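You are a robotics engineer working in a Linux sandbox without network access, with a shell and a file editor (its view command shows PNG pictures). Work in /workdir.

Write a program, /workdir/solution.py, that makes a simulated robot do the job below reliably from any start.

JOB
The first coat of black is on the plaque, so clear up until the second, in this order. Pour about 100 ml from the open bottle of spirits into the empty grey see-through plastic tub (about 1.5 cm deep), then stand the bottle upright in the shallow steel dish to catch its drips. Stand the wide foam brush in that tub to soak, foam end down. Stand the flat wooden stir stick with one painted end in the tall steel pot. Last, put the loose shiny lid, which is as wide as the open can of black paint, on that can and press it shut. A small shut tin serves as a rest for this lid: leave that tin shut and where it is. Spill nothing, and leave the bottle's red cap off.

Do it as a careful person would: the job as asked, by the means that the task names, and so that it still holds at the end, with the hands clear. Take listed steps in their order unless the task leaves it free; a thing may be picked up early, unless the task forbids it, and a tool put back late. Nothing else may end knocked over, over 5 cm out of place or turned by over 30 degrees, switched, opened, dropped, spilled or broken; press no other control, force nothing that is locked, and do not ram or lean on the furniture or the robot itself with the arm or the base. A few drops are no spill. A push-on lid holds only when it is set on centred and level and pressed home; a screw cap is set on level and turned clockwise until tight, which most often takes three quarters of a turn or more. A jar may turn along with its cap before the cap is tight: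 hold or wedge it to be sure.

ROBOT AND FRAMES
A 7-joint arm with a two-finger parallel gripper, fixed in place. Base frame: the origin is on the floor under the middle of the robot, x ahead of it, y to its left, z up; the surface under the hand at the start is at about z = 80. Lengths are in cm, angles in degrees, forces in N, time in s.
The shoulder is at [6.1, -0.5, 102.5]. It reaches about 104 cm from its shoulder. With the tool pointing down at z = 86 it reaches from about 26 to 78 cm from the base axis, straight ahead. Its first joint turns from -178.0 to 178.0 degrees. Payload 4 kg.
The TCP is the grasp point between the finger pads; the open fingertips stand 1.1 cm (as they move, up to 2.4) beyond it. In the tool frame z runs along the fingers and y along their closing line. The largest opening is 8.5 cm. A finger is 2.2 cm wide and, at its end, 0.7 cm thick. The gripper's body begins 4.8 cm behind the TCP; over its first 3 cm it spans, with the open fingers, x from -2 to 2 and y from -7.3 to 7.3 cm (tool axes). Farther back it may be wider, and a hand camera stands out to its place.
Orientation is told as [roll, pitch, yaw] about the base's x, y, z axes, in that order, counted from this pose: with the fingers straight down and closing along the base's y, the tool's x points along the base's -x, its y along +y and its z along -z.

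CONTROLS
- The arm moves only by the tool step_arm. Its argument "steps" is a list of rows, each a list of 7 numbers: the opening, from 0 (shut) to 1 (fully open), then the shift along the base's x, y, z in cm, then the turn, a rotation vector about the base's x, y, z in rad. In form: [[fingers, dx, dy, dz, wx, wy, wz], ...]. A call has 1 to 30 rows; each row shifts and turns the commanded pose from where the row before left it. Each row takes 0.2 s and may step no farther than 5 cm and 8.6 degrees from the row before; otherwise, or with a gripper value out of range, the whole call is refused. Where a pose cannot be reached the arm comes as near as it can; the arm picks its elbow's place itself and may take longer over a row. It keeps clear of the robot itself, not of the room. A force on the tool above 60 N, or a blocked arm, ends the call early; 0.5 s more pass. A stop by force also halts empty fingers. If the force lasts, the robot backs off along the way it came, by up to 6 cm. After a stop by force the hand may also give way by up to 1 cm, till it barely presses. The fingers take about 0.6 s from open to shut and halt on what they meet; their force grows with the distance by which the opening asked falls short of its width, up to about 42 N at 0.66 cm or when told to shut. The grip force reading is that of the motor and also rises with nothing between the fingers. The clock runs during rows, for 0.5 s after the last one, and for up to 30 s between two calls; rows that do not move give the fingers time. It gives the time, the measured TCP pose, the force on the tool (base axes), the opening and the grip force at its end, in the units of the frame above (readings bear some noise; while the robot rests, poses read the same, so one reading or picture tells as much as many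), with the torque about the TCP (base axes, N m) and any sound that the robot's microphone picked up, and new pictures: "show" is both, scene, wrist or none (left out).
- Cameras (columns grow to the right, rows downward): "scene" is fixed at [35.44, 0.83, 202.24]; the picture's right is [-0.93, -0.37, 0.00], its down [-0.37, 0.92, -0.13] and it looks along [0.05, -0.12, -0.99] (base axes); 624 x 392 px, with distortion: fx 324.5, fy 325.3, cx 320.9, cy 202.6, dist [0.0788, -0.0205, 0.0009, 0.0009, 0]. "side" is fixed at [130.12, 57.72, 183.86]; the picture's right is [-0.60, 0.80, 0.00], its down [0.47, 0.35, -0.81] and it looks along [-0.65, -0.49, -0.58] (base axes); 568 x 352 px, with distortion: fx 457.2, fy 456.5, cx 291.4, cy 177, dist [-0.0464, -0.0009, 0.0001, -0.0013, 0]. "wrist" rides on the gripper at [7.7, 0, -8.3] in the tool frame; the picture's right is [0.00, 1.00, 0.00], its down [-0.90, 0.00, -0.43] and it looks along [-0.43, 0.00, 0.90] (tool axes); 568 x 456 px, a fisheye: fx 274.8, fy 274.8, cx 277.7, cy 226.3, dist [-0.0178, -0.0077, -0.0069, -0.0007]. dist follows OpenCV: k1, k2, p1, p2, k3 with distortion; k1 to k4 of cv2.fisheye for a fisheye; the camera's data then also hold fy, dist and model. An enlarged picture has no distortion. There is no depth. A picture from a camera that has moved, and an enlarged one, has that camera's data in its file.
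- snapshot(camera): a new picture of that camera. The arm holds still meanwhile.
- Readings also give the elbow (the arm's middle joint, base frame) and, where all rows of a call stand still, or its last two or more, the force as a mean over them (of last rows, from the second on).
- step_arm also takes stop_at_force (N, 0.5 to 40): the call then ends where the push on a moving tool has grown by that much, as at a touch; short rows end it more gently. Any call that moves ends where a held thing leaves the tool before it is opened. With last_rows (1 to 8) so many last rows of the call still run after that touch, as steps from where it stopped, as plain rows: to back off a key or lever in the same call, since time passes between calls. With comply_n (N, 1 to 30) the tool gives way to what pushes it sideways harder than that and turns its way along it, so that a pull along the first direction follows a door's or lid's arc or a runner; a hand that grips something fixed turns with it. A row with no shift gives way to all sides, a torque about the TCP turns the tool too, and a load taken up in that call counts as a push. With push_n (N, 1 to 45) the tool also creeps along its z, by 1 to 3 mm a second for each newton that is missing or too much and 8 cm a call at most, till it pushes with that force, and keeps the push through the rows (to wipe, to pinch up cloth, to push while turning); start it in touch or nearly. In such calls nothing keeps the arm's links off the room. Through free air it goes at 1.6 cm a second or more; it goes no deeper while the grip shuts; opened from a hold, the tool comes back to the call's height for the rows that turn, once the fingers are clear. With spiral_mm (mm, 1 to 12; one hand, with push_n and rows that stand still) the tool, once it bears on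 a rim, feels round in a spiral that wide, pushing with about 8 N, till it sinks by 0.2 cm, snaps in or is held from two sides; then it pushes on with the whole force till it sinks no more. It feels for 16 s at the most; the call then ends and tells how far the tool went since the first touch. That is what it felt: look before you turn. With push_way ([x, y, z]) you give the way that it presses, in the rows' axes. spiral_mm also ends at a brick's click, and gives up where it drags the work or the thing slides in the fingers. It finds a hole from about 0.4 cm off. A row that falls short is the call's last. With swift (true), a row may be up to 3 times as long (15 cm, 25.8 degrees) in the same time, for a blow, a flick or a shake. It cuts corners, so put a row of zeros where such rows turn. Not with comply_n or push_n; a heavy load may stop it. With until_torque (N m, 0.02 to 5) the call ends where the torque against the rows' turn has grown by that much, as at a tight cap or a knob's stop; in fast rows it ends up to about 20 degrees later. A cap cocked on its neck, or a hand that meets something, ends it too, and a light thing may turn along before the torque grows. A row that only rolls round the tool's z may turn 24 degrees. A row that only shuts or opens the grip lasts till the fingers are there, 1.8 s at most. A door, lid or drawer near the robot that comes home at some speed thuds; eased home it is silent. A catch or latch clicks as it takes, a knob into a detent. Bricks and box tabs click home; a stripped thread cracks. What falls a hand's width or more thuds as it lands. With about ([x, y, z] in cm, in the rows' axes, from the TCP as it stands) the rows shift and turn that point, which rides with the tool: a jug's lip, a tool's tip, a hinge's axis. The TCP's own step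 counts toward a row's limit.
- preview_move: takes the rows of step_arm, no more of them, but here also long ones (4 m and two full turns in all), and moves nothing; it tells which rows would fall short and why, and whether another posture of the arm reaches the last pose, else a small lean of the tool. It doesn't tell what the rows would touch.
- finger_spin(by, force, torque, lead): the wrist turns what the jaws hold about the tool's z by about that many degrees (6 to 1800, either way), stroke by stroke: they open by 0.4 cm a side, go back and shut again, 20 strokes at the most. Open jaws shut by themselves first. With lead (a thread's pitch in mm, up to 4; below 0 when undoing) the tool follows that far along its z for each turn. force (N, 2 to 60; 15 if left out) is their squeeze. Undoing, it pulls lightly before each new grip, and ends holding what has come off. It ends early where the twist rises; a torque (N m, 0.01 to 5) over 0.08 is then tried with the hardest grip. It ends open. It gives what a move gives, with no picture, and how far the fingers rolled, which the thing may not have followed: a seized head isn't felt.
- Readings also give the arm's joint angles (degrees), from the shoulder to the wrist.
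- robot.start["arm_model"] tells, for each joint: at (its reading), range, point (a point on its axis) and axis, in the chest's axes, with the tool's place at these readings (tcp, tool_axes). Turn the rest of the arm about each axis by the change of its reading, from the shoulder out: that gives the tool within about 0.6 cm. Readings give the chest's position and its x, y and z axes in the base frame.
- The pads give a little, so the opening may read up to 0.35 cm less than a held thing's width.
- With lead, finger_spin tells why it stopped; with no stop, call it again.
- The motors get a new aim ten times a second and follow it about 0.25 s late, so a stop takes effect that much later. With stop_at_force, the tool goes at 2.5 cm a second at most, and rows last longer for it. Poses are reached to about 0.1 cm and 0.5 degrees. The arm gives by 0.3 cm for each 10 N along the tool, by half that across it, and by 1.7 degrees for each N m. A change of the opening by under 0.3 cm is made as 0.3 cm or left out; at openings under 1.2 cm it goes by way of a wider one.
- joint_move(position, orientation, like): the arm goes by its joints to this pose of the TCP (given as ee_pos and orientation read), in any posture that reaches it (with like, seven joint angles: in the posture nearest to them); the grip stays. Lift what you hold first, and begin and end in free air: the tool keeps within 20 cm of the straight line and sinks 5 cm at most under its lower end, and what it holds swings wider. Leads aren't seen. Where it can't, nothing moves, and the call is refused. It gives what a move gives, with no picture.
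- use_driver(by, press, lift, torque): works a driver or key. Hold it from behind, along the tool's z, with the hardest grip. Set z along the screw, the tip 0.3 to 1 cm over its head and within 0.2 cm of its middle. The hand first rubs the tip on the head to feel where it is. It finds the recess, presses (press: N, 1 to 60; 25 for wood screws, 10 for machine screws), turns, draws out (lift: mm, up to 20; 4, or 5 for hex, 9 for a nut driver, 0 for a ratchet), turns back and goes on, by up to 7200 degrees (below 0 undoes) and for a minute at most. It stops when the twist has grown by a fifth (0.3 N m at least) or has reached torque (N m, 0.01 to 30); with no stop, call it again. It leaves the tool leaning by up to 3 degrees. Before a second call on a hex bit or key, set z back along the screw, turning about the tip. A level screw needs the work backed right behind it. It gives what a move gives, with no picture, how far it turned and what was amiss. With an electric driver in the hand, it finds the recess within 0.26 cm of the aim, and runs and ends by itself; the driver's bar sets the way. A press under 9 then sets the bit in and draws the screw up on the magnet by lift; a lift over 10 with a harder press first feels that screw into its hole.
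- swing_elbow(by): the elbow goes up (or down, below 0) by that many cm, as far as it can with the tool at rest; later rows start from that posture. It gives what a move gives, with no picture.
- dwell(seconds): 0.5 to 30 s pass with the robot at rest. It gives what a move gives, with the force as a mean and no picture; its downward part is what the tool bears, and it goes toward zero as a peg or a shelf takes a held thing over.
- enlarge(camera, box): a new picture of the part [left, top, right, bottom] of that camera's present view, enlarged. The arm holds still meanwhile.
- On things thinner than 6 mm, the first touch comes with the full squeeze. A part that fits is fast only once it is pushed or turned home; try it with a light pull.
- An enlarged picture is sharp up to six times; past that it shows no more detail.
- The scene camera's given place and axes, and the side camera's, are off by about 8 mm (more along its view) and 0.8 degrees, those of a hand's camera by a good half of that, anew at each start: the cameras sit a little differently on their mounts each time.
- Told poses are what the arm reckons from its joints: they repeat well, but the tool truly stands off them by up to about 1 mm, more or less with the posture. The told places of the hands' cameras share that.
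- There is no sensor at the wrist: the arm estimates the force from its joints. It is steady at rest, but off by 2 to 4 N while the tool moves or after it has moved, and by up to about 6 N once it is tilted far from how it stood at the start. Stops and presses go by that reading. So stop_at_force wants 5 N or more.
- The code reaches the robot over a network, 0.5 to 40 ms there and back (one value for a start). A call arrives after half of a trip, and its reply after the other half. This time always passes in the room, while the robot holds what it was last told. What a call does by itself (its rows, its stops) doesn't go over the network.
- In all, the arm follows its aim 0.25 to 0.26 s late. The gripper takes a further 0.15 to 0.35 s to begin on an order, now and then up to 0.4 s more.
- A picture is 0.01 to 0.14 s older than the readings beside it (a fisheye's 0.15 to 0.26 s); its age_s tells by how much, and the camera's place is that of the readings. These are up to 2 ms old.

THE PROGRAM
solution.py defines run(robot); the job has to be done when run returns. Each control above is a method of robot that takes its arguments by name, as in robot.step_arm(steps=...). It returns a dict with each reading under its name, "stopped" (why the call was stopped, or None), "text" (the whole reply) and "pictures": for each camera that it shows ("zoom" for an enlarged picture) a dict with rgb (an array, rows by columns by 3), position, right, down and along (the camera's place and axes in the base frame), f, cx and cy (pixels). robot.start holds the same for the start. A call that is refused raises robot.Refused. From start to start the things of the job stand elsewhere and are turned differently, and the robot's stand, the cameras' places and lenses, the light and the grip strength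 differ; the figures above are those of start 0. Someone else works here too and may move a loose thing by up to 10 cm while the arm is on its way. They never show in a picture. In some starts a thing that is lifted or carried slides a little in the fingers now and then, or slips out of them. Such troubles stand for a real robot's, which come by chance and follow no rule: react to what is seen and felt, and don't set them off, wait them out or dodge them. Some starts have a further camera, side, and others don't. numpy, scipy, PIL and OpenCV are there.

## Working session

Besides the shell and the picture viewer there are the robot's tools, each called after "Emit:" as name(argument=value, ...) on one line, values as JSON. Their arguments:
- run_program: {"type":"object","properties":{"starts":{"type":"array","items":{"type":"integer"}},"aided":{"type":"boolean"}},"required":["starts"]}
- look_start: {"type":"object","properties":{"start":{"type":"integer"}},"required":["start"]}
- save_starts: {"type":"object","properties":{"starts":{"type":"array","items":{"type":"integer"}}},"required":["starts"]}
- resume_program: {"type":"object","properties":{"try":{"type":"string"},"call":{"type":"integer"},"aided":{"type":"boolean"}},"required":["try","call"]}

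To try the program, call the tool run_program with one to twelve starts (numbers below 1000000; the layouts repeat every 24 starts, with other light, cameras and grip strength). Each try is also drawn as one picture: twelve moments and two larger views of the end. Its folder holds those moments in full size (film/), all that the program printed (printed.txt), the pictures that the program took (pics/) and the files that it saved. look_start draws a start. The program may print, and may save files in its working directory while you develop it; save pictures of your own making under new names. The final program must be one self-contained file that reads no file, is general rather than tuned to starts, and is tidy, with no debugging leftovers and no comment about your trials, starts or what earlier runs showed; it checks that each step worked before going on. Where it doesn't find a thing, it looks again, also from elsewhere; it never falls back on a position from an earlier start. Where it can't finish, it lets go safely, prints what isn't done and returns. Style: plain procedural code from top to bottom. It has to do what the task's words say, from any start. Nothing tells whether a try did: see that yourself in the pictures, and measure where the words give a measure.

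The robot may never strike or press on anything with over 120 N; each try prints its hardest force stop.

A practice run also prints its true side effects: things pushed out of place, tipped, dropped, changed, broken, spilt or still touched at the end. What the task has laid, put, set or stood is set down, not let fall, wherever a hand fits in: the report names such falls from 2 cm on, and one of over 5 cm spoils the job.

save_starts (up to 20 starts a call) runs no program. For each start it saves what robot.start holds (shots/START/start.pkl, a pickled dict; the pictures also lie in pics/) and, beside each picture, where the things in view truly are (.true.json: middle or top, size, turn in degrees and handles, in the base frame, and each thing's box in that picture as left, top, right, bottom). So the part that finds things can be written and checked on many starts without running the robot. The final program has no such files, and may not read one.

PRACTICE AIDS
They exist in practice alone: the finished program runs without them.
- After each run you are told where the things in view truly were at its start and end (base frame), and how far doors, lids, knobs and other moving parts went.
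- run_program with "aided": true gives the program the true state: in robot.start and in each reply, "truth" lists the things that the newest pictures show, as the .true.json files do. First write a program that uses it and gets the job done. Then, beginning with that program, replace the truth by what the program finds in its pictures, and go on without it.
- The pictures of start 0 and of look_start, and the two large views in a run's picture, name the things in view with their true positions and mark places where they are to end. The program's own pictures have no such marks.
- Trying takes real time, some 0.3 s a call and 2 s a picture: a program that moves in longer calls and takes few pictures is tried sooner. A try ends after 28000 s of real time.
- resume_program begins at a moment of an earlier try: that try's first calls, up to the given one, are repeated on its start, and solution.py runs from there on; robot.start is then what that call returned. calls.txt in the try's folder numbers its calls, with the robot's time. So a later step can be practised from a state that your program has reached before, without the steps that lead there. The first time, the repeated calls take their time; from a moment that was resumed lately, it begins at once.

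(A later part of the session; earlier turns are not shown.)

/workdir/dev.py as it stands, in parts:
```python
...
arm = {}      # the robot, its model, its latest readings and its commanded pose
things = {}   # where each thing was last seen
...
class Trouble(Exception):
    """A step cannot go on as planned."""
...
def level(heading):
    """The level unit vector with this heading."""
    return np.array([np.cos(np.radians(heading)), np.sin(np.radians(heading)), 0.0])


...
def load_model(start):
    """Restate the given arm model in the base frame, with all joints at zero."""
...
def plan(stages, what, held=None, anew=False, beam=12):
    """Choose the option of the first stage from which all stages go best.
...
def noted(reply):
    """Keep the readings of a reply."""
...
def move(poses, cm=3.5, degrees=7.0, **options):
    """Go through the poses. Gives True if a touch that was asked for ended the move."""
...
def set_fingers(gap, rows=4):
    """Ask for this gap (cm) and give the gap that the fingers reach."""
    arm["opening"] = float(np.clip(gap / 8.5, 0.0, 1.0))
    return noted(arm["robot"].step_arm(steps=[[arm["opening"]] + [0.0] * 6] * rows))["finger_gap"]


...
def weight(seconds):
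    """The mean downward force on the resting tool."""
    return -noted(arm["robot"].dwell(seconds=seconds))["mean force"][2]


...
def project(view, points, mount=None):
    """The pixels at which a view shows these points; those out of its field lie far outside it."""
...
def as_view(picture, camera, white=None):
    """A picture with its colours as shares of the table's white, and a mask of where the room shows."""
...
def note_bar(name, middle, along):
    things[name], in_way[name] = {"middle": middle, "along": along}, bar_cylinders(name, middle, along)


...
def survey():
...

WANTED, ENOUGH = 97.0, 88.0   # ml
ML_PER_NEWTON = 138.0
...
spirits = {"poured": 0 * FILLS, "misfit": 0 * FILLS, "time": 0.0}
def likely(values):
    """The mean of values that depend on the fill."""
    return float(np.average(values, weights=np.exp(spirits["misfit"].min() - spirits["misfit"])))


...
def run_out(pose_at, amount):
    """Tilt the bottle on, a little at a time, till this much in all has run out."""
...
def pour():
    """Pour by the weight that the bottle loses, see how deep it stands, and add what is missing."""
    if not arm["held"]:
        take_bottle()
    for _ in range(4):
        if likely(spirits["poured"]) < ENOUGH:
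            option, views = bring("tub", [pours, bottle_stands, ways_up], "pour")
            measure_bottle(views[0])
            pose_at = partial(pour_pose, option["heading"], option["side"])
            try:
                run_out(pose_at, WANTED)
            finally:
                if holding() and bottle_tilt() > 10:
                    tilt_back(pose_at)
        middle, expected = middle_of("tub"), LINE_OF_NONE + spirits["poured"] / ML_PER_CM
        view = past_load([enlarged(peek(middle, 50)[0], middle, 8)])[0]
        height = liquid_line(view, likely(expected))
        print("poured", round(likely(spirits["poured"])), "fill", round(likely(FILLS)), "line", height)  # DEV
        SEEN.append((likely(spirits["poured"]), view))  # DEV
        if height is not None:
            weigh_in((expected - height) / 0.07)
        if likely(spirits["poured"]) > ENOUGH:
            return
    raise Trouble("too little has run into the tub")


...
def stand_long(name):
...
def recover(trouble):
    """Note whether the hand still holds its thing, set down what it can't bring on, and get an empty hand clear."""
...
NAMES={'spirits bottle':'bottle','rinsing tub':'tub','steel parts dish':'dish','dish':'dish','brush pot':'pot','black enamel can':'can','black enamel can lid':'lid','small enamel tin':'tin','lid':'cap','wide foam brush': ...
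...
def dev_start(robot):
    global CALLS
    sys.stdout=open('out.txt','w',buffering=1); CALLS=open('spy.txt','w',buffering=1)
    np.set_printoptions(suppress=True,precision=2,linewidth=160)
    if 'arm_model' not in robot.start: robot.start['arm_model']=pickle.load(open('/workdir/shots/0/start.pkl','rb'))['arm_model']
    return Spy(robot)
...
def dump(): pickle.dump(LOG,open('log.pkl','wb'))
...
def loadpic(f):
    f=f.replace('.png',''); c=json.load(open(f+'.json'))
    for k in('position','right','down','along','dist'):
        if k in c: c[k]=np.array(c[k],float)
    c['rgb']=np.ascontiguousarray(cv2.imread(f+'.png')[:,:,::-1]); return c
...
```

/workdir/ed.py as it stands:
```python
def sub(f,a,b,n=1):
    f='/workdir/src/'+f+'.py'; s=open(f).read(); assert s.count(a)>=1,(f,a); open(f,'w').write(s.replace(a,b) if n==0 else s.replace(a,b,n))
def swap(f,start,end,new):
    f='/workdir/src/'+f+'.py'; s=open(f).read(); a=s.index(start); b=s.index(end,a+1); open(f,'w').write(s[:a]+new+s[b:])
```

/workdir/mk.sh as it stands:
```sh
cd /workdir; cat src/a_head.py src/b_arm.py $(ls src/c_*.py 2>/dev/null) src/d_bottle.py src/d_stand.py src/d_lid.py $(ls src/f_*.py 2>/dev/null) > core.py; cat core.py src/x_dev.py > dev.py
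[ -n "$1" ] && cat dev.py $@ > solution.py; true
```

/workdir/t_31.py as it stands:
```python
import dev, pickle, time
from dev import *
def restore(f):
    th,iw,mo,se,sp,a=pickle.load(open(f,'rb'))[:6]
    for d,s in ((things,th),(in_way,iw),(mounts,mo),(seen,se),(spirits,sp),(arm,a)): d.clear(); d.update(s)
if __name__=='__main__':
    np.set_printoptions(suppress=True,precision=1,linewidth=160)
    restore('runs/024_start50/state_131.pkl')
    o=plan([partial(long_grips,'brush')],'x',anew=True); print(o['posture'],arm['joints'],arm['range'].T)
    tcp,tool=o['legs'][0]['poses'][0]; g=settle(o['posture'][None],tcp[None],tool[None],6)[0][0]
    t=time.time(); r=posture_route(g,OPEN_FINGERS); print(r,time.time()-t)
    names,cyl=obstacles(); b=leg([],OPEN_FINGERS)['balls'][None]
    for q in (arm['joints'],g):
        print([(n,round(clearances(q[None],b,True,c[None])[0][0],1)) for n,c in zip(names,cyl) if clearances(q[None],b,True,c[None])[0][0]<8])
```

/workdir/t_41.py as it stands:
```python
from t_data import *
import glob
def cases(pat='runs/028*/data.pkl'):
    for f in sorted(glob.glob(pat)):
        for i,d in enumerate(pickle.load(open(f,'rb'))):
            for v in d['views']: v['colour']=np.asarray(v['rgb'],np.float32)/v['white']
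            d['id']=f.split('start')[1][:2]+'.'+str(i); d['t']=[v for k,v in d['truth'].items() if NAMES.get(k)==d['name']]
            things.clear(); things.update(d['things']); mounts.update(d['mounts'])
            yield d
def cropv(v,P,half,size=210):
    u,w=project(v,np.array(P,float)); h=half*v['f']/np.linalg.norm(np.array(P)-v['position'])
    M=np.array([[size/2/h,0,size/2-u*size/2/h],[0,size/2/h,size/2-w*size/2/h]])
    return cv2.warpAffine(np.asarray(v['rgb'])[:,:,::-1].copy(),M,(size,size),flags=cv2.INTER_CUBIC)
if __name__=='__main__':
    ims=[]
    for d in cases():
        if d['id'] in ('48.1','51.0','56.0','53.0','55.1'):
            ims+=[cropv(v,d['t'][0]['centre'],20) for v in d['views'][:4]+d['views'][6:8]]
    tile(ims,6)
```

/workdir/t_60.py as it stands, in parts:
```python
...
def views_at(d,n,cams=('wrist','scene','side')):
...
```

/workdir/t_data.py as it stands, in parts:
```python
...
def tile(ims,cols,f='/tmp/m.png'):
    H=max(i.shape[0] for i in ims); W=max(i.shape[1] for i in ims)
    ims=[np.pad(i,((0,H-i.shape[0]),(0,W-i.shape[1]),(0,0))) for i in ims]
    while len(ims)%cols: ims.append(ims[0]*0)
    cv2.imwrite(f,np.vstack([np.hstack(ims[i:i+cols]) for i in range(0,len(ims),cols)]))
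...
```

```bash
cd /workdir && cat > t_73.py <<'EOF'
import glob,re,numpy as np,pickle
def pours():
    for f in sorted(glob.glob('runs/0[2-9]*/out.txt')):
        rows=[]; first=True
        for l in open(f):
            if l.startswith('  pour'):
                v=[float(x) for x in re.findall(r'-?\d+\.?\d*',l)]
                rows.append(v)
            m=re.match(r'poured (\d+) fill (\d+) line (\S+)',l)
            if m and rows and first and len(rows[0])==9:
                first=False
                if m[3]!='None': yield f[5:-8],np.array(rows),float(m[1]),float(m[2]),float(m[3])
if __name__=='__main__':
    for id,R,p,fill,line in pours():
        print(id,len(R),p,fill,round(line,2),round((line-.49)*72),'aims',sorted(set(R[R[:,6]>3,0]))[-3:].__repr__().replace('np.float64',''),end=' | ')
        print()
EOF
python t_73.py | sed 's/[()]//g' | awk '{printf "%s %s %s %s %s %s %s %s;", substr($1,1,3) substr($1,10),$3,$4,$6,$8,$9,$10,""; if(NR%3==0) print ""}'
```

```text
02224 89.0 345.0 73 [78.0, 88.0, 89.4] ;02259 63.0 304.0 49 [85.5, 89.5, 89.9] ;02260 62.0 390.0 45 [87.5] |  ;
02262 63.0 340.0 62 [85.4, 87.4, 89.4] ;02263 88.0 290.0 70 [90.0, 91.2] | ;02360 102.0 397.0 78 [86.0, 88.0, 88.6] ;
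02364 102.0 385.0 93 [88.0, 88.8] | ;02365 102.0 345.0 99 [86.0, 88.0, 90.0] ;02366 103.0 361.0 84 [88.0, 89.4] | ;
02367 101.0 247.0 111 [90.0, 92.0, 93.1] ;02448 103.0 261.0 78 [90.0, 92.0, 92.5] ;02450 101.0 372.0 100 [86.0, 88.0, 88.7] ;
02451 104.0 342.0 91 [88.0, 89.6] | ;02452 105.0 333.0 111 [88.0, 90.0] | ;02453 103.0 263.0 103 [88.0, 90.0, 92.0] ;
02454 103.0 278.0 91 [90.0, 91.6] | ;02456 102.0 274.0 94 [90.0, 91.3] | ;02750 102.0 366.0 64 [84.0, 88.0, 88.6] ;
02758 101.0 332.0 110 [88.0, 90.0] | ;02759 104.0 285.0 93 [90.0, 91.2] | ;02760 104.0 375.0 85 [86.0, 88.0, 88.7] ;
02763 104.0 323.0 98 [88.0, 90.0] | ;02764 102.0 368.0 96 [86.0, 88.0, 88.6] ;02765 103.0 316.0 60 [82.0, 88.0, 90.0] ;
02766 102.0 342.0 91 [88.0, 89.4] | ;02768 105.0 296.0 105 [88.0, 90.0, 90.9] ;03048 103.0 255.0 86 [88.0, 90.0, 92.0] ;
03051 104.0 343.0 94 [88.0, 89.8] | ;03052 103.0 339.0 86 [86.0, 88.0, 89.8] ;03053 102.0 263.0 104 [80.0, 90.0, 91.9] ;
03054 102.0 270.0 75 [88.0, 90.0, 91.7] ;03055 103.0 275.0 91 [78.0, 90.0, 91.5] ;03056 102.0 280.0 87 [90.0, 91.4] | ;
03067 102.0 266.0 87 [90.0, 92.0] | ;03069 102.0 328.0 86 [86.0, 88.0, 90.0] ;03070 102.0 338.0 57 [88.0, 89.7] | ;
03071 103.0 267.0 79 [90.0, 91.7] | ;03075 103.0 350.0 102 [84.0, 88.0, 89.8] ;031105 104.0 272.0 88 [90.0, 92.0] | ;
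031106 102.0 258.0 105 [86.0, 90.0, 92.0] ;031107 102.0 263.0 103 [78.0, 90.0, 92.0] ;031109 103.0 267.0 97 [88.0, 90.0, 91.5] ;
031110 105.0 383.0 99 [86.0, 88.0, 88.5] ;031111 102.0 360.0 86 [88.0, 89.1] | ;031112 103.0 292.0 97 [90.0, 91.7] | ;
031113 103.0 292.0 91 [90.0, 91.4] | ;031114 104.0 285.0 103 [90.0, 91.4, 91.8] ;031116 103.0 344.0 89 [86.0, 88.0, 89.5] ;
032122 100.0 259.0 94 [90.0, 91.7] | ;032129 101.0 242.0 102 [90.0, 92.0, 92.8] ;032130 100.0 282.0 105 [88.0, 90.0, 90.6] ;
032131 102.0 260.0 102 [90.0, 91.8] | ;032132 99.0 334.0 110 [88.0, 89.2] | ;032133 100.0 343.0 108 [86.0, 88.0, 89.1] ;
032134 100.0 313.0 114 [88.0, 89.6] | ;032135 101.0 260.0 121 [90.0, 91.4, 91.8] ;032136 100.0 349.0 100 [86.0, 88.0, 88.7] ;
032137 101.0 345.0 95 [86.0, 88.0, 88.8] ;032138 101.0 250.0 102 [90.0, 91.8] | ;032140 100.0 316.0 108 [88.0, 89.9] | ;
033135 99.0 300.0 78 [86.0, 88.0, 90.0] ;033136 98.0 338.0 107 [86.0, 88.0, 88.9] ;033141 98.0 324.0 95 [86.0, 88.0, 89.4] ;
033142 96.0 240.0 94 [90.0, 91.8, 92.5] ;033143 97.0 279.0 110 [88.0, 90.0, 91.1] ;033144 99.0 334.0 102 [86.0, 88.0, 88.8] ;
033146 99.0 312.0 126 [88.0, 89.9] | ;033147 97.0 315.0 91 [88.0, 89.6, 90.0] ;033148 97.0 255.0 94 [90.0, 91.7] | ;
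033149 97.0 294.0 102 [88.0, 90.0, 90.5] ;033150 98.0 301.0 102 [88.0, 90.0] | ;033151 97.0 274.0 100 [88.0, 90.0, 91.0] ;
```

```bash
cd /workdir && cat > t_74.py <<'EOF'
from t_73 import *
np.set_printoptions(suppress=True,precision=2,linewidth=170)
TRUE={105:95,106:102,107:99,111:86,112:97,113:93,114:98,116:88}
D=[]
for id,R,p,fill,line in pours():
    if id[:3]<'031': continue
    v=(line-.49)*72; n=int(id.split('start')[1])
    if id[:3]=='031' and n in TRUE: v=(v+3*TRUE[n])/4
    D.append((id,R,p,v))
if __name__=='__main__':
    X=[];y=[]
    for id,R,p,v in D:
        same=(np.diff(R[:,0])==0)&(np.diff(R[:,2])<1.5); d=np.diff(R[:,5]); ok=same&(np.hypot(np.diff(R[:,3]),np.diff(R[:,4]))<.12)
        k=np.argmax(R[:,0]>=R[np.argmax(R[:,6]>8),0]); obs=d[k:][ok[k:]].sum(); mod=np.diff(R[:,6])[k:][ok[k:]].sum()
        X.append([1,p-100,obs*138-mod]); y.append(v-100)
        if abs(v-p)>11:
            print(id,p,round(v),round(obs*138),mod,' '.join((f'{100*x:.0f}' if s else f'|{t:.1f}|')+('' if o or not s else '!') for x,s,o,t in zip(d[k-4:],same[k-4:],ok[k-4:],R[k-3:,1])))
    X,y=np.array(X),np.array(y); print('raw',np.std(y-X[:,1]),np.mean(y-X[:,1]))
    c=np.linalg.lstsq(X[:,[0,2]],y-X[:,1],rcond=None)[0]; print(c,np.std(y-X[:,1]-X[:,[0,2]]@c))
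EOF
python t_74.py
```

```text
031_start111 102.0 86 62 79.0 2 2 1 |87.8| 9 7 5 5 2 3 |88.9| 5 4 5
031_start116 103.0 88 65 78.0 2 1 3 |87.9| 5 6 3 5 2 |89.4| 5 7 7 1 2 4
032_start134 100.0 114 79 83.0 1 1 -1 |88.0| 7 7 6 2 4 |89.5| 8 7 4 3 3 3 3
032_start135 101.0 121 54 53.0 4 2 1 |86.0| -5 -5 5 |88.2| 25! 1 3 |90.2| 6 6 5 5 2 |91.3| 7 5 1 3 |92.1|
033_start135 99.0 78 94 73.0 0 -2 -1 |84.0| 6 1 1 |85.9| 2 -3 -1 |88.3| 5 5 5 3 |90.0| 12 10 7 5 4 6
033_start143 97.0 110 70 78.0 0 3 2 |89.7| 8 8 6 6 3 1 |90.8| 4 6 5 4
033_start146 99.0 126 94 80.0 -4 -2 0 |87.8| 11 3 5 4 |89.7| 15 10 5 3 3 5 4
raw 9.910086756262002 0.33940159589546304
[0.66 0.11] 9.834566876203164
```

```bash
cd /workdir && for f in runs/0{27,3[0-3]}*/out.txt; do n=$(grep -c "^poured" $f); [ $n -gt 1 ] && echo $f $(grep "^poured" $f | cut -c1-34 | tr '\n' '|'); done; awk '/^poured/{c++} c==1 && /^  pour/' runs/033_start135/out.txt | cut -c1-90
```

```text
runs/027_start50/out.txt poured 102 fill 366 line 1.3788992|poured 102 fill 349 line 1.4979292|poured 103 fill 336 line 1.6341202|
runs/027_start65/out.txt poured 103 fill 316 line 1.3289856|poured 102 fill 300 line 1.4591979|poured 105 fill 285 line 1.6889722|
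runs/030_start54/out.txt poured 102 fill 270 line 1.5377615|poured 102 fill 257 line 1.8065989|
runs/030_start70/out.txt poured 102 fill 338 line 1.2879134|poured 102 fill 313 line 1.5279731|poured 102 fill 300 line 1.7996144|
runs/033_start135/out.txt poured 99 fill 300 line 1.57646987|poured 97 fill 284 line 1.75649505|
  pour 88.7 88.9 190.0 [ 1.46 -3.03 -2.01] [ 84.   0. 284.]
  pour 88.7 88.8 191.0 [ 1.48 -3.01 -1.99] [ 84.   0. 284.]
  pour 88.7 88.8 192.1 [ 1.46 -3.05 -2.03] [ 84.   0. 284.]
  pour 88.7 88.8 193.1 [ 1.41 -3.04 -2.06] [ 84.   0. 284.]
  pour 89.6 89.8 195.1 [ 0.55 -2.16 -3.16] [ 85.   3. 284.]
  pour 89.6 89.8 196.1 [ 0.56 -2.14 -3.16] [ 85.   2. 284.]
  pour 89.6 89.8 197.2 [ 0.6  -2.14 -3.18] [ 86.   2. 284.]
  pour 89.6 89.8 198.2 [ 0.59 -2.18 -3.16] [ 86.   1. 284.]
  pour 90.4 90.5 200.2 [ 0.04 -1.31 -2.06] [ 89.  17. 284.]
  pour 90.4 90.5 201.2 [ 0.03 -1.35 -2.05] [ 92.  14. 284.]
  pour 90.4 90.5 202.2 [ 0.06 -1.33 -2.03] [ 95.  12. 284.]
```

```bash
cd /workdir && python - <<'EOF'
from ed import *
sub('f_2steps','WANTED, ENOUGH = 97.0, 88.0   # ml','WANTED, ENOUGH = 100.0, 87.0   # ml')
sub('f_2steps','run_out(pose_at, WANTED)','run_out(pose_at, 0.9 * WANTED + 0.1 * likely(spirits["poured"]))   # short of it: more can be added')
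EOF
cat > t_75.py <<'EOF'
from t_60 import *
d='runs/033_start150'; restore(d+'/state_267.pkl'); arm['held']=None; print(things['brush'],things['stick'])
note_bar('brush',np.array([37.8,-38.1,81.1]),level(132))
for any_ in (False,True):
    try: o=plan([partial(long_grips,'brush',any_),partial(long_lays,'brush')] if any_ else [partial(long_grips,'brush',False),partial(long_stands,'brush'),ways_up],'x',anew=True); print(any_,o['total'],o['hold'][0],o['held'])
    except NoWay as e: print(any_,e)
EOF
sh mk.sh; python t_75.py; cat > src/e21.py <<'EOF'
real_run=run
def run(robot):
    import traceback
    global follow, stands
    robot=dev_start(robot)
    if int(np.asarray(robot.start['pictures']['wrist']['rgb']).sum())%2: robot.start['pictures'].pop('side',None); print('NO SIDE')
    rng=np.random.default_rng(int(np.asarray(robot.start['pictures']['wrist']['rgb']).sum())); drops={'brush':0,'stick':0}
    f0,s0=follow,stands
    def follow(legs,**k):
        n=arm['held'] and arm['held']['name']
        if n in drops and drops[n]<2 and sys._getframe(1).f_code.co_name=='bring':
            drops[n]+=1; P=legs[0]['poses']; f=rng.uniform(.1,1.0); move(P[:int(len(P)*f+.5)]); a=arm['pose'][1]@arm['held']['pose']['along']
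            set_fingers(5); weight(1.5); raise Trouble(f'DROP {f:.2f} steep {a[2]:.2f}')
        return f0(legs,**k)
    def stands(name,**k):
        r=s0(name,**k); t=[v for k,v in TR.items() if NAMES.get(k)==name]
        print('truth',r,t[0]['centre'],t[0]['yaw'],t[0]['tilt'],'off',round(np.linalg.norm(things[name]['middle']-t[0]['centre']),1))
        pickle.dump((things,in_way,mounts,seen,spirits,{k:v for k,v in arm.items() if k not in('robot','reply')},astray),open(f'state_{robot.n}.pkl','wb'))
        return r
    try:
        arm.update(robot=robot, held=None, opening=1.0, cameras=["wrist"] + [c for c in ("scene", "side") if c in robot.start["pictures"]])
        load_model(robot.start); noted(robot.start); arm["aim"]=arm["pose"]
        survey()
        for name in ('brush','stick'):
            for k in range(7):
                try: stand_long(name); print('DONE',name); break
                except Trouble as e: print(e); recover(e)
            else: print('FAILED',name)
    except Exception: print(traceback.format_exc()[-1500:])
EOF
sh mk.sh src/e21.py
```

```text
{'middle': array([ 37.68, -38.18,  81.41]), 'along': array([-0.67,  0.74,  0.08])} {'middle': array([ 33.07, -31.93,  80.35]), 'along': array([-0.77,  0.64,  0.  ])}
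False no clear way to x
True 6.143369031942363 [ 43.29 -44.19  82.5 ] {'middle': array([-8.2, -0. ,  1.4]), 'along': array([-1., -0.,  0.])}
```

Emit:
run_program(starts=[152,153,154,155,156,157,158,159,160,161,162,163], aided=true)

```text
start 152: the program ran to its end; ended at 2214 s after 1358 calls; force stops 0; side effects: stir stick on the floor; stir stick was dropped, not set down; picture: runs/036_start152/film.png
truly, at the start (base frame, cm): spirits bottle middle [69.0, -12.0, 92.1], turned -135.0 degrees; rinsing tub middle [58.3, -25.1, 84.7], turned 16.0 degrees; dish top [49.6, 12.7, 80.4], turned -158.0 degrees; wide foam brush middle [36.8, -40.6, 80.8], turned -163.0 degrees; stir stick middle [48.8, -16.3, 80.2], turned -135.0 degrees; brush pot middle [9.3, -33.9, 85.2], turned -19.0 degrees; black enamel can middle [71.8, -51.4, 85.4], turned 1.0 degrees; black enamel can lid middle [26.9, -26.9, 87.9], turned -135.0 degrees; small enamel tin middle [26.9, -26.9, 83.5], turned -135.0 degrees; wide foam brush head middle [28.8, -43.1, 81.1]; turntable tray middle [13.8, -68.8, 85.1], turned to -0.0 degrees (shut 0.0, open 360.0)
truly, at the end (base frame, cm): spirits bottle middle [69.0, -12.0, 92.1], turned -135.0 degrees; rinsing tub middle [58.4, -25.1, 84.7], turned 16.0 degrees; dish top [49.6, 12.7, 80.4], turned -158.0 degrees; wide foam brush middle [66.2, -20.6, 86.4], turned -137.0 degrees; stir stick middle [-37.4, -7.8, 0.2], turned 172.0 degrees; brush pot middle [9.3, -33.9, 85.2], turned -19.0 degrees; black enamel can middle [71.8, -51.4, 85.4], turned 1.0 degrees
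truly, parts that move: turntable tray turns from 0 (shut) to 360 (open) degrees: -0 at the start, -0 to -0 on the way, -0 at the end; desk fan speed dial turns from 0 (shut) to 120 (open) degrees: 0 at the start, 0 to 0 on the way, 0 at the end; desk fan vanes turns from 0 (shut) to 180 (open) degrees: 0 at the start, 0 to 0 on the way, 0 at the end; left table drawer slides from 0 (shut) to 320 (open) mm: 0 at the start, 0 to 0 on the way, 0 at the end

start 153: the program ran to its end; ended at 796 s after 453 calls; force stops 0; side effects: none; picture: runs/036_start153/film.png
truly, at the start (base frame, cm): spirits bottle middle [60.8, -28.0, 92.1], turned -126.0 degrees; rinsing tub middle [48.1, -38.2, 84.7], turned -46.0 degrees; dish top [40.4, -2.3, 80.4], turned 102.0 degrees; wide foam brush middle [33.1, -50.4, 80.8], turned 33.0 degrees; stir stick middle [48.8, -18.8, 80.2], turned 52.0 degrees; brush pot middle [-0.3, -35.7, 85.2], turned -108.0 degrees; black enamel can middle [53.8, -52.7, 85.4], turned 109.0 degrees; black enamel can lid middle [23.3, -30.4, 87.9], turned -135.0 degrees; small enamel tin middle [23.3, -30.4, 83.5], turned -135.0 degrees; wide foam brush head middle [40.1, -45.8, 81.2]; turntable tray middle [10.3, -72.3, 85.1], turned to -0.0 degrees (shut 0.0, open 360.0)
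truly, at the end (base frame, cm): spirits bottle middle [60.8, -28.0, 92.1], turned -126.0 degrees; rinsing tub middle [47.9, -38.2, 84.7], turned -47.0 degrees; dish top [40.4, -2.3, 80.4], turned 102.0 degrees; wide foam brush middle [52.2, -36.7, 90.4], turned -161.0 degrees; stir stick middle [-4.8, -37.8, 93.1], turned 26.0 degrees; brush pot middle [-0.4, -35.7, 85.2], turned -108.0 degrees; black enamel can middle [53.8, -52.7, 85.4], turned 109.0 degrees; black enamel can lid middle [23.3, -30.4, 87.9], turned -135.0 degrees; small enamel tin middle [23.3, -30.4, 83.5], turned -135.0 degrees
truly, parts that move: turntable tray turns from 0 (shut) to 360 (open) degrees: -0 at the start, -0 to -0 on the way, -0 at the end

start 154: the program ran to its end; ended at 599 s after 350 calls; force stops 0; side effects: none; picture: runs/036_start154/film.png
truly, at the start (base frame, cm): spirits bottle middle [59.4, 39.5, 92.1], turned -84.0 degrees; rinsing tub middle [66.9, 20.0, 84.7], turned -85.0 degrees; dish top [25.8, 48.5, 80.4], turned -4.0 degrees; wide foam brush middle [59.4, -8.3, 80.8], turned -20.0 degrees; stir stick middle [49.3, 17.9, 80.2], turned 103.0 degrees; brush pot middle [34.8, -39.3, 85.2], turned -34.0 degrees; black enamel can middle [76.2, 0.8, 85.4], turned 80.0 degrees; black enamel can lid middle [38.0, -5.0, 87.9], turned -90.0 degrees; small enamel tin middle [38.0, -5.0, 83.5], turned -90.0 degrees
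truly, at the end (base frame, cm): spirits bottle middle [59.4, 39.5, 92.1], turned -84.0 degrees; rinsing tub middle [67.0, 20.2, 84.7], turned -84.0 degrees; dish top [25.8, 48.5, 80.4], turned -4.0 degrees; wide foam brush middle [64.5, 16.4, 90.5], turned 58.0 degrees; stir stick middle [39.5, -38.0, 93.1], turned -164.0 degrees; brush pot middle [34.8, -39.3, 85.2], turned -34.0 degrees; black enamel can middle [76.2, 0.8, 85.4], turned 80.0 degrees; turntable tray middle [58.4, -43.9, 85.1], turned to -0.0 degrees (shut 0.0, open 360.0); painting turntable middle [58.4, -43.9, 81.9], turned -90.0 degrees
truly, parts that move: turntable tray turns from 0 (shut) to 360 (open) degrees: -0 at the start, -0 to -0 on the way, -0 at the end

start 155: the program ran to its end; ended at 510 s after 280 calls; force stops 0; side effects: none; picture: runs/036_start155/film.png
truly, at the start (base frame, cm): spirits bottle middle [63.9, -15.2, 92.1], turned 78.0 degrees; rinsing tub middle [50.0, -34.2, 84.7], turned -94.0 degrees; dish top [42.5, 5.6, 80.4], turned -31.0 degrees; wide foam brush middle [28.1, -44.4, 80.8], turned -169.0 degrees; stir stick middle [45.3, -19.8, 80.2], turned -135.0 degrees; brush pot middle [4.0, -31.0, 85.2], turned 35.0 degrees; black enamel can middle [57.9, -60.3, 85.4], turned 123.0 degrees; steel parts dish middle [42.5, 5.6, 82.0], turned -31.0 degrees; black enamel can lid middle [23.3, -30.4, 87.9], turned -135.0 degrees; small enamel tin middle [23.3, -30.4, 83.5], turned -135.0 degrees
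truly, at the end (base frame, cm): spirits bottle middle [63.9, -15.2, 92.1], turned 78.0 degrees; rinsing tub middle [49.9, -34.2, 84.7], turned -94.0 degrees; dish top [42.5, 5.6, 80.4], turned -31.0 degrees; wide foam brush middle [53.5, -31.8, 89.9], turned -148.0 degrees; stir stick middle [0.1, -33.8, 93.1], turned 36.0 degrees; brush pot middle [4.0, -31.0, 85.2], turned 35.0 degrees; black enamel can middle [57.9, -60.3, 85.4], turned 123.0 degrees; black enamel can lid middle [23.3, -30.4, 87.9], turned -135.0 degrees
truly, parts that move: turntable tray turns from 0 (shut) to 360 (open) degrees: -0 at the start, -0 to -0 on the way, -0 at the end

start 156: the program ran to its end; ended at 407 s after 240 calls; force stops 0; side effects: none; picture: runs/036_start156/film.png
truly, at the start (base frame, cm): spirits bottle middle [61.4, -11.0, 92.1], turned -81.0 degrees; rinsing tub middle [61.7, -39.1, 84.7], turned 134.0 degrees; dish top [32.9, -15.3, 80.4], turned -63.0 degrees; wide foam brush middle [25.9, -51.0, 80.8], turned -174.0 degrees; stir stick middle [46.0, -29.8, 80.2], turned 64.0 degrees; brush pot middle [2.3, -61.1, 85.2], turned -85.0 degrees; black enamel can middle [60.1, -62.9, 85.4], turned -88.0 degrees; steel parts dish middle [32.9, -15.3, 82.0], turned -63.0 degrees; lid middle [70.7, -7.1, 81.1], turned -135.0 degrees; black enamel can lid middle [23.3, -37.5, 87.9], turned -135.0 degrees
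truly, at the end (base frame, cm): spirits bottle middle [61.4, -11.0, 92.1], turned -81.0 degrees; rinsing tub middle [61.9, -39.0, 84.7], turned 135.0 degrees; dish top [32.9, -15.3, 80.4], turned -63.0 degrees; wide foam brush middle [65.5, -36.4, 90.3], turned -146.0 degrees; stir stick middle [7.1, -61.4, 93.1], turned 176.0 degrees; brush pot middle [2.2, -61.1, 85.2], turned -85.0 degrees; black enamel can middle [60.1, -62.9, 85.4], turned -88.0 degrees; black enamel can lid middle [23.3, -37.5, 87.9], turned -135.0 degrees; small enamel tin middle [23.3, -37.5, 83.5], turned -135.0 degrees
truly, parts that move: turntable tray turns from 0 (shut) to 360 (open) degrees: -0 at the start, -0 to -0 on the way, -0 at the end

start 157: the program ran to its end; ended at 691 s after 397 calls; force stops 0; side effects: none; picture: runs/036_start157/film.png
truly, at the start (base frame, cm): spirits bottle middle [70.4, -11.9, 92.1], turned 44.0 degrees; rinsing tub middle [62.0, -36.7, 84.7], turned -90.0 degrees; dish top [50.1, 0.4, 80.4], turned -83.0 degrees; wide foam brush middle [42.0, -50.4, 80.8], turned -121.0 degrees; stir stick middle [48.8, -23.3, 80.2], turned -135.0 degrees; brush pot middle [16.4, -50.2, 85.2], turned 25.0 degrees; black enamel can middle [56.1, -59.0, 85.4], turned -138.0 degrees; black enamel can lid middle [26.9, -33.9, 87.9], turned -135.0 degrees; small enamel tin middle [26.9, -33.9, 83.5], turned -135.0 degrees; wide foam brush head middle [37.8, -57.5, 81.1]
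truly, at the end (base frame, cm): spirits bottle middle [70.4, -11.9, 92.1], turned 44.0 degrees; rinsing tub middle [62.4, -36.5, 84.7], turned -90.0 degrees; dish top [50.1, 0.4, 80.4], turned -83.0 degrees; wide foam brush middle [64.8, -35.2, 92.2], turned -146.0 degrees; stir stick middle [21.4, -50.3, 93.1], turned 180.0 degrees; brush pot middle [16.5, -50.3, 85.2], turned 26.0 degrees; black enamel can middle [56.1, -59.0, 85.4], turned -138.0 degrees; black enamel can lid middle [26.9, -33.9, 87.9], turned -135.0 degrees; small enamel tin middle [26.9, -33.9, 83.5], turned -135.0 degrees; turntable tray middle [13.8, -75.8, 85.1], turned to -0.0 degrees (shut 0.0, open 360.0)
truly, parts that move: turntable tray turns from 0 (shut) to 360 (open) degrees: -0 at the start, -0 to -0 on the way, -0 at the end

start 158: the program ran to its end; ended at 659 s after 371 calls; force stops 0; side effects: none; picture: runs/036_start158/film.png
truly, at the start (base frame, cm): spirits bottle middle [72.3, -20.7, 92.1], turned 38.0 degrees; rinsing tub middle [64.2, -34.2, 84.7], turned 36.0 degrees; dish top [59.9, 16.3, 80.4], turned -134.0 degrees; wide foam brush middle [38.2, -46.3, 80.8], turned 154.0 degrees; stir stick middle [51.6, -25.0, 80.2], turned -151.0 degrees; brush pot middle [11.5, -39.4, 85.2], turned 176.0 degrees; black enamel can middle [61.2, -61.1, 85.4], turned -120.0 degrees; steel parts dish middle [59.9, 16.3, 82.0], turned -134.0 degrees
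truly, at the end (base frame, cm): spirits bottle middle [72.3, -20.7, 92.1], turned 38.0 degrees; rinsing tub middle [64.1, -34.2, 84.7], turned 36.0 degrees; dish top [59.9, 16.3, 80.4], turned -134.0 degrees; wide foam brush middle [66.0, -32.2, 92.2], turned -107.0 degrees; stir stick middle [8.3, -43.0, 93.1], turned 49.0 degrees; brush pot middle [11.5, -39.4, 85.2], turned 176.0 degrees; black enamel can middle [61.2, -61.1, 85.4], turned -120.0 degrees; black enamel can lid middle [26.9, -33.9, 87.9], turned -135.0 degrees; small enamel tin middle [26.9, -33.9, 83.5], turned -135.0 degrees
truly, parts that move: turntable tray turns from 0 (shut) to 360 (open) degrees: -0 at the start, -0 to -0 on the way, -0 at the end

start 159: the program ran to its end; ended at 719 s after 436 calls; force stops 0; side effects: none; picture: runs/036_start159/film.png
truly, at the start (base frame, cm): spirits bottle middle [82.6, -8.1, 92.1], turned 179.0 degrees; rinsing tub middle [66.5, -18.8, 84.7], turned 158.0 degrees; dish top [60.7, 18.2, 80.4], turned -46.0 degrees; wide foam brush middle [44.0, -36.7, 80.8], turned 99.0 degrees; stir stick middle [48.0, -23.1, 80.2], turned -61.0 degrees; brush pot middle [5.3, -59.0, 85.2], turned -45.0 degrees; black enamel can middle [66.5, -60.2, 85.4], turned 119.0 degrees; steel parts dish middle [60.7, 18.2, 82.0], turned -46.0 degrees; lid middle [77.8, 0.0, 81.1], turned -135.0 degrees
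truly, at the end (base frame, cm): spirits bottle middle [82.6, -8.1, 92.1], turned 179.0 degrees; rinsing tub middle [66.5, -18.8, 84.7], turned 158.0 degrees; dish top [60.7, 18.2, 80.4], turned -46.0 degrees; wide foam brush middle [67.1, -22.0, 91.9], turned 104.0 degrees; stir stick middle [9.9, -60.6, 93.2], turned 161.0 degrees; brush pot middle [5.3, -59.0, 85.2], turned -45.0 degrees; black enamel can middle [66.5, -60.2, 85.4], turned 119.0 degrees; black enamel can lid middle [30.4, -30.4, 87.9], turned -135.0 degrees
truly, parts that move: turntable tray turns from 0 (shut) to 360 (open) degrees: -0 at the start, -0 to -0 on the way, -0 at the end

start 160: the program ran to its end; ended at 792 s after 474 calls; force stops 0; side effects: none; picture: runs/036_start160/film.png
truly, at the start (base frame, cm): spirits bottle middle [72.6, -6.0, 92.1], turned 36.0 degrees; rinsing tub middle [59.8, -30.7, 84.7], turned -107.0 degrees; dish top [44.9, -9.8, 80.4], turned 63.0 degrees; wide foam brush middle [47.4, -42.4, 80.8], turned 125.0 degrees; stir stick middle [52.3, -19.8, 80.2], turned -135.0 degrees; brush pot middle [2.6, -38.4, 85.2], turned 179.0 degrees; black enamel can middle [63.9, -60.8, 85.4], turned -27.0 degrees; black enamel can lid middle [30.4, -30.4, 87.9], turned -135.0 degrees; small enamel tin middle [30.4, -30.4, 83.5], turned -135.0 degrees; wide foam brush head middle [42.7, -35.5, 81.1]; steel parts dish middle [44.9, -9.8, 82.0], turned 63.0 degrees
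truly, at the end (base frame, cm): spirits bottle middle [72.6, -6.0, 92.1], turned 36.0 degrees; rinsing tub middle [59.7, -30.3, 84.7], turned -107.0 degrees; dish top [44.9, -9.8, 80.4], turned 63.0 degrees; wide foam brush middle [61.6, -28.4, 92.3], turned -145.0 degrees; stir stick middle [7.3, -39.7, 93.2], turned 164.0 degrees; brush pot middle [2.6, -38.4, 85.2], turned 179.0 degrees; black enamel can middle [63.9, -60.8, 85.4], turned -27.0 degrees; black enamel can lid middle [30.4, -30.4, 87.9], turned -135.0 degrees; small enamel tin middle [30.4, -30.4, 83.5], turned -135.0 degrees
truly, parts that move: turntable tray turns from 0 (shut) to 360 (open) degrees: -0 at the start, -0 to -0 on the way, -0 at the end

start 161: the program ran to its end; ended at 441 s after 253 calls; force stops 0; side effects: none; picture: runs/036_start161/film.png
truly, at the start (base frame, cm): spirits bottle middle [68.7, -18.2, 92.1], turned -60.0 degrees; rinsing tub middle [51.6, -35.1, 84.7], turned -23.0 degrees; dish top [54.9, -1.6, 80.4], turned 131.0 degrees; wide foam brush middle [44.7, -54.4, 80.8], turned -169.0 degrees; stir stick middle [45.3, -26.9, 80.2], turned -135.0 degrees; brush pot middle [0.8, -38.7, 85.2], turned -46.0 degrees; black enamel can middle [63.4, -63.8, 85.4], turned -146.0 degrees; black enamel can lid middle [23.3, -37.5, 87.9], turned -135.0 degrees; small enamel tin middle [23.3, -37.5, 83.5], turned -135.0 degrees
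truly, at the end (base frame, cm): spirits bottle middle [68.7, -18.2, 92.1], turned -60.0 degrees; rinsing tub middle [51.7, -35.0, 84.7], turned -23.0 degrees; dish top [54.9, -1.6, 80.4], turned 131.0 degrees; wide foam brush middle [53.5, -33.9, 92.3], turned -147.0 degrees; stir stick middle [4.1, -42.2, 93.1], turned 133.0 degrees; brush pot middle [0.8, -38.7, 85.2], turned -46.0 degrees; black enamel can middle [63.4, -63.8, 85.4], turned -146.0 degrees; black enamel can lid middle [23.3, -37.5, 87.9], turned -135.0 degrees; small enamel tin middle [23.3, -37.5, 83.5], turned -135.0 degrees
truly, parts that move: turntable tray turns from 0 (shut) to 360 (open) degrees: -0 at the start, -0 to -0 on the way, -0 at the end

start 162: the program ran to its end; ended at 801 s after 477 calls; force stops 0; side effects: stir stick on the floor; stir stick was dropped, not set down; picture: runs/036_start162/film.png
truly, at the start (base frame, cm): spirits bottle middle [47.7, 35.7, 92.1], turned -12.0 degrees; rinsing tub middle [55.0, 1.8, 84.7], turned 178.0 degrees; dish top [26.6, 13.1, 80.4], turned 22.0 degrees; wide foam brush middle [53.7, -24.9, 80.8], turned -114.0 degrees; stir stick middle [46.0, 13.0, 80.2], turned -90.0 degrees; brush pot middle [25.4, -27.0, 85.2], turned -156.0 degrees; black enamel can middle [72.3, -10.6, 85.4], turned 168.0 degrees; steel parts dish middle [26.6, 13.1, 82.0], turned 22.0 degrees; black enamel can lid middle [38.0, -10.0, 87.9], turned -90.0 degrees; small enamel tin middle [38.0, -10.0, 83.5], turned -90.0 degrees; lid middle [50.0, 45.0, 81.1], turned -90.0 degrees
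truly, at the end (base frame, cm): spirits bottle middle [47.7, 35.7, 92.1], turned -12.0 degrees; rinsing tub middle [55.1, 1.9, 84.7], turned 178.0 degrees; dish top [26.6, 13.1, 80.4], turned 22.0 degrees; wide foam brush middle [54.3, 4.3, 92.2], turned -68.0 degrees; stir stick middle [25.5, -30.1, 0.2], turned -99.0 degrees; brush pot middle [25.4, -27.0, 85.2], turned -156.0 degrees; black enamel can middle [72.3, -10.6, 85.4], turned 168.0 degrees
truly, parts that move: turntable tray turns from 0 (shut) to 360 (open) degrees: -0 at the start, -0 to -0 on the way, -0 at the end; middle table drawer slides from 0 (shut) to 320 (open) mm: 0 at the start, 0 to 0 on the way, 0 at the end

start 163: the program ran to its end; ended at 570 s after 323 calls; force stops 0; side effects: none; picture: runs/036_start163/film.png
truly, at the start (base frame, cm): spirits bottle middle [62.2, -21.8, 92.1], turned -142.0 degrees; rinsing tub middle [44.1, -33.6, 84.7], turned 14.0 degrees; dish top [52.8, 4.6, 80.4], turned -110.0 degrees; wide foam brush middle [22.3, -47.6, 80.8], turned -81.0 degrees; stir stick middle [45.3, -19.8, 80.2], turned -135.0 degrees; brush pot middle [1.5, -43.1, 85.2], turned 149.0 degrees; black enamel can middle [64.2, -57.4, 85.4], turned -160.0 degrees; black enamel can lid middle [23.3, -30.4, 87.9], turned -135.0 degrees; small enamel tin middle [23.3, -30.4, 83.5], turned -135.0 degrees
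truly, at the end (base frame, cm): spirits bottle middle [62.2, -21.8, 92.1], turned -142.0 degrees; rinsing tub middle [44.1, -33.6, 84.7], turned 14.0 degrees; dish top [52.8, 4.6, 80.4], turned -110.0 degrees; wide foam brush middle [48.6, -32.4, 90.6], turned -165.0 degrees; stir stick middle [5.6, -45.7, 93.1], turned 147.0 degrees; brush pot middle [1.5, -43.1, 85.2], turned 149.0 degrees; black enamel can middle [64.2, -57.4, 85.4], turned -160.0 degrees; black enamel can lid middle [23.3, -30.4, 87.9], turned -135.0 degrees; small enamel tin middle [23.3, -30.4, 83.5], turned -135.0 degrees
truly, parts that move: turntable tray turns from 0 (shut) to 360 (open) degrees: -0 at the start, -0 to -0 on the way, -0 at the end
```

```bash
cd /workdir; for d in runs/036*; do echo "== $d"; grep -v "^in hand\|^lowered\|^leans" $d/out.txt | sed 's/  */ /g; s/^rests [a-z]* [0-9.]* \(\[[^]]*\]\).* \([0-9]*\)$/\1(\2)/; s/^truth \([A-Z]\)[a-z]* \[[^,]*, [^,]*, \([0-9.]*\)\].*off/\1 z\2 e/; s/ steep//' | cut -c1-70 | uniq -c | sed 's/^ *1 //' | tr '\n' '|' | cut -c1-900; echo; done
```

```text
== runs/036_start152
DROP 0.93 -0.93|[0.05 0. 0.33](13)|F z86.4 e 15.0|the brush is not where it was seen|[0.05 0. 0.36](13)|F z86.4 e 17.9|the brush is not where it was seen|[0.04 0. 0.36](13)|F z86.4 e 18.5|the brush is not where it was seen|[0.03 0. 0.35](13)|F z86.4 e 15.2|the brush is not where it was seen|[0.05 0. 0.35](13)|F z86.4 e 18.6|the brush is not where it was seen|[0.04 0. 0.35](13)|F z86.4 e 15.6|the brush is not where it was seen|FAILED brush|DROP 0.61 -0.20|[0.03 0.77 0.79](13)|F z80.2 e 0.2|DROP 0.82 -0.75|[0.02 0. 0.25](13)|[0.01 0. 0.25](21)|the stick is not to be seen|[0.02 0. 0.27](13)|[0.01 0. 0.26](21)|the stick is not to be seen|[0.02 0. 0.28](13)|[0.01 0. 0.23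](21)|the stick is not to be seen|[0.02 0. 0.28](13)|[0.01 0. 0.25](21)|the stick is not to be seen|[0.02 0. 0.28](13)|[0.01 0. 0.26](21)|the stick is not to be seen|FAILED stick|

== runs/036_start153
DROP 0.73 -0.78|[0.08 0. 0.42](13)|F z86.5 e 0.5|[0.04 0.73 0.71](13)|F z80.9 e 0.2|DROP 0.15 0.03|[0.03 0.71 0.61](13)|F z80.8 e 0.2|[0.15 0.74 0.74](13)|F z80.8 e 0.3|T z90.4 e 0.7|DONE brush|DROP 0.49 0.00|[0.01 0.81 0.82](13)|F z80.2 e 0.2|DROP 0.78 -0.77|[0.04 0.77 0.77](13)|F z80.2 e 0.2|T z93.1 e 0.3|DONE stick|

== runs/036_start154
NO SIDE|DROP 0.87 -0.80|[0.36 0. 0.59](10)|F z91.4 e 0.2|DROP 0.28 -0.95|[0.52 0. 0.56](10)|F z91.7 e 0.5|T z90.5 e 0.2|DONE brush|DROP 0.49 0.00|[0.07 0.42 0.68](10)|F z81.2 e 0.1|DROP 0.35 -0.12|[0.07 0.63 0.67](10)|F z80.2 e 0.2|[0.08 0.68 0.72](10)|F z80.2 e 0.2|T z93.1 e 0.3|DONE stick|

== runs/036_start155
DROP 0.61 -0.73|[0.7 0. 0.71](13)|T z89.9 e 0.4|DONE brush|DROP 0.60 -0.19|[0.02 0.74 0.73](13)|F z80.2 e 0.3|DROP 0.25 0.01|[0.01 0.75 0.76](13)|F z80.2 e 0.2|a move ended early (stopped in row 4: the held thing left the tool; th|[0.03 0.76 0.76](13)|F z80.2 e 0.3|T z93.1 e 0.2|DONE stick|

== runs/036_start156
DROP 0.45 -0.49|[0.2 0.71 0.69](13)|F z80.9 e 0.2|DROP 0.90 -0.93|[0.72 0. 0.72](13)|T z90.3 e 0.3|DONE brush|DROP 0.22 0.01|[0.04 0.77 0.8 ](13)|F z80.2 e 0.2|DROP 0.91 -0.91|[0.74 0. 0.73](13)|T z93.1 e 0.1|DONE stick|

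== runs/036_start157
NO SIDE|DROP 0.81 -0.93|[0.21 0. 0.68](10)|F z89.9 e 0.6|[0.1 0.74 0.74](10)|F z80.9 e 0.3|DROP 0.79 -0.82|[0.18 0. 0.73](10)|F z89.9 e 0.4|[0.1 0.74 0.69](10)|F z80.9 e 0.2|T z92.2 e 2.7|DONE brush|DROP 0.84 -0.78|[0.14 0.79 0.79](10)|F z80.2 e 0.2|DROP 0.69 -0.41|[0.1 0. 0.81](10)|F z85.7 e 0.2|T z93.1 e 0.1|DONE stick|

== runs/036_start158
NO SIDE|DROP 0.81 -0.87|[0.34 0. 0.74](10)|F z91.2 e 0.2|[0.05 0.64 0.66](10)|F z80.7 e 0.5|DROP 0.38 -0.28|[0.06 0.7 0.7 ](10)|F z80.7 e 0.3|T z92.2 e 1.7|DONE brush|the fingers missed the stick|DROP 0.86 -0.85|[0.07 0.72 0.73](10)|F z80.2 e 0.3|DROP 0.48 0.00|[0.13 0.83 0.83](10)|F z80.2 e 0.2|T z93.1 e 9.2|DONE stick|

== runs/036_start159
DROP 0.38 -0.29|[0.09 0.7 0.73](13)|F z81.0 e 0.2|DROP 0.51 -0.49|[0.09 0.37 0.71](13)|F z82.4 e 0.1|[0.11 0.72 0.75](13)|F z80.9 e 0.2|T z91.9 e 0.3|DONE brush|a move ended early (stopped in row 4: the held thing left the tool; th|[0.09 0.77 0.78](13)|F z80.2 e 0.2|a move ended early (stopped in row 5: the held thing left the tool; th|[0.08 0.77 0.78](13)|F z80.2 e 0.2|a move ended early (stopped in row 21: the held thing left the tool; t|[0.07 0.79 0.8 ](13)|F z80.2 e 0.2|DROP 0.94 -0.98|[0.55 0. 0.54](13)|T z93.2 e 0.1|DONE stick|

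== runs/036_start160
DROP 0.68 -0.41|[0.04 0.7 0.67](13)|F z80.9 e 0.2|[0.03 0.72 0.73](13)|F z80.9 e 0.1|no clear way to take the brush|[0.04 0.66 0.66](13)|F z80.9 e 0.2|[0.04 0.71 0.72](13)|F z80.8 e 0.1|DROP 0.48 -0.49|[0.25 0. 0.77](13)|F z90.2 e 0.1|T z92.3 e 0.8|DONE brush|DROP 0.58 -0.06|[0.02 0.78 0.8 ](13)|F z80.2 e 0.3|DROP 0.17 0.00|[0.04 0.78 0.8 ](13)|F z80.2 e 0.2|T z93.2 e 0.0|DONE stick|

== runs/036_start161
NO SIDE|DROP 0.32 -0.28|[0.03 0.64 0.55](10)|F z80.9 e 0.1|DROP 0.96 -0.99|[0.2 0. 0.61](10)|T z92.3 e 0.4|DONE brush|DROP 0.77 -0.64|[0.13 0. 0.79](10)|F z85.7 e 0.2|DROP 0.74 -0.77|[0.08 0.77 0.74](10)|F z80.2 e 0.2|T z93.1 e 0.9|DONE stick|

== runs/036_start162
NO SIDE|DROP 0.56 -0.58|[0.04 0. 0.45](10)|F z82.3 e 0.6|DROP 0.57 -0.67|[0.43 0. 0.78](10)|F z91.1 e 0.2|T z92.2 e 1.1|DONE brush|DROP 0.24 -0.00|[0.07 0.81 0.81](10)|F z80.2 e 0.2|DROP 0.67 -0.30|[0.02 0. 0. ](10)|[0.01 0. 0. ](17)|the stick is not to be seen|[0.03 0. 0. ](10)|[0.01 0. 0. ](17)|the stick is not to be seen|[0.02 0. 0. ](10)|[0.01 0. 0. ](17)|the stick is not to be seen|[0.02 0. 0. ](10)|[0.01 0. 0. ](17)|the stick is not to be seen|[0.02 0. 0. ](10)|[0.01 0. 0. ](17)|the stick is not to be seen|FAILED stick|

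== runs/036_start163
NO SIDE|DROP 0.46 0.03|[0.04 0.65 0.77](10)|F z81.7 e 0.1|DROP 0.48 -0.49|[0.05 0.56 0.57](10)|F z80.9 e 0.3|T z90.6 e 3.5|DONE brush|DROP 0.47 0.00|[0.04 0.81 0.82](10)|F z80.2 e 0.2|a move ended early (stopped in row 5: the held thing left the tool; th|[0.03 0.79 0.81](10)|F z80.2 e 0.2|DROP 0.15 -0.00|[0.07 0.8 0.82](10)|F z80.2 e 0.2|T z93.1 e 0.3|DONE stick|
```

```bash
cd /workdir && grep "^rests\|^truth" runs/036_start152/out.txt | head -4 | cut -c1-150; grep "^leans stick\|^truth" runs/036_start158/out.txt | tail -2; ls runs/036_start152/pics/*.png | sed -n 20,50p | xargs -n1 basename | tr '\n' ' '; ls runs/036_start152/state* | sort -V | head -2;  ls runs/036_start158/pics/*.png | tail -3
```

```text
rests brush 0.33 [0.05 0.   0.33] [ 77.75 -28.    80.29] [-0.69  0.73 -0.02] [ 58.32 -25.07] 13
truth False [66.2, -20.6, 86.4] -137.0 43 off 15.0
rests brush 0.36 [0.05 0.   0.36] [ 81.55 -13.51  80.43] [-0.68 -0.74  0.01] [ 58.34 -25.03] 13
truth False [66.2, -20.6, 86.4] -137.0 43 off 17.9
leans stick 0.88 [ 14.28 -36.51  95.71] [-0.02 -0.01 -1.  ] [ 11.66 -39.37] 2
truth True [8.3, -43.0, 93.1] 49.0 123 off 9.2
049_wrist.png 057_wrist.png 058_scene.png 059_side.png 060_wrist.png 065_wrist.png 066_scene.png 067_side.png 071_wrist.png 074_wrist.png 078_wrist.png 081_wrist.png 085_wrist.png 087_scene.png 088_side.png 091_wrist.png 092_scene.png 093_side.png 095_wrist.png 096_scene.png 097_side.png 1000_side.png 1002_wrist.png 1003_scene.png 1004_side.png 1005_wrist.png 1008_wrist.png 1009_scene.png 1010_side.png 1015_wrist.png 1018_wrist.png runs/036_start152/state_74.pkl
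runs/036_start152/state_233.pkl
runs/036_start158/pics/390_zoom.png
runs/036_start158/pics/397_wrist.png
runs/036_start158/pics/398_scene.png
```

```bash
cd /workdir && cat > /tmp/v.py <<'EOF'
import sys; sys.path.insert(0,'/workdir')
from t_60 import *
from t_41 import cropv, tile
d='runs/036_start152'; restore(d+'/state_74.pkl'); arm['held']=None
V=[]
for n in (57,65,71,74,78,81,85): V+=views_at(d,n)
V+=[as_view(loadpic(d+'/pics/087_scene'),'scene'),as_view(loadpic(d+'/pics/088_side'),'side')]
pickle.dump(V,open('/tmp/V152.pkl','wb'))
c=np.array([66.2,-20.6,86.4]); ims=[cropv(v,c,20) for v in V if 0<project(v,c)[0]<560 and 0<project(v,c)[1]<450]
tile(ims[:12],6)
EOF
python /tmp/v.py
```

```text
(no output)
```

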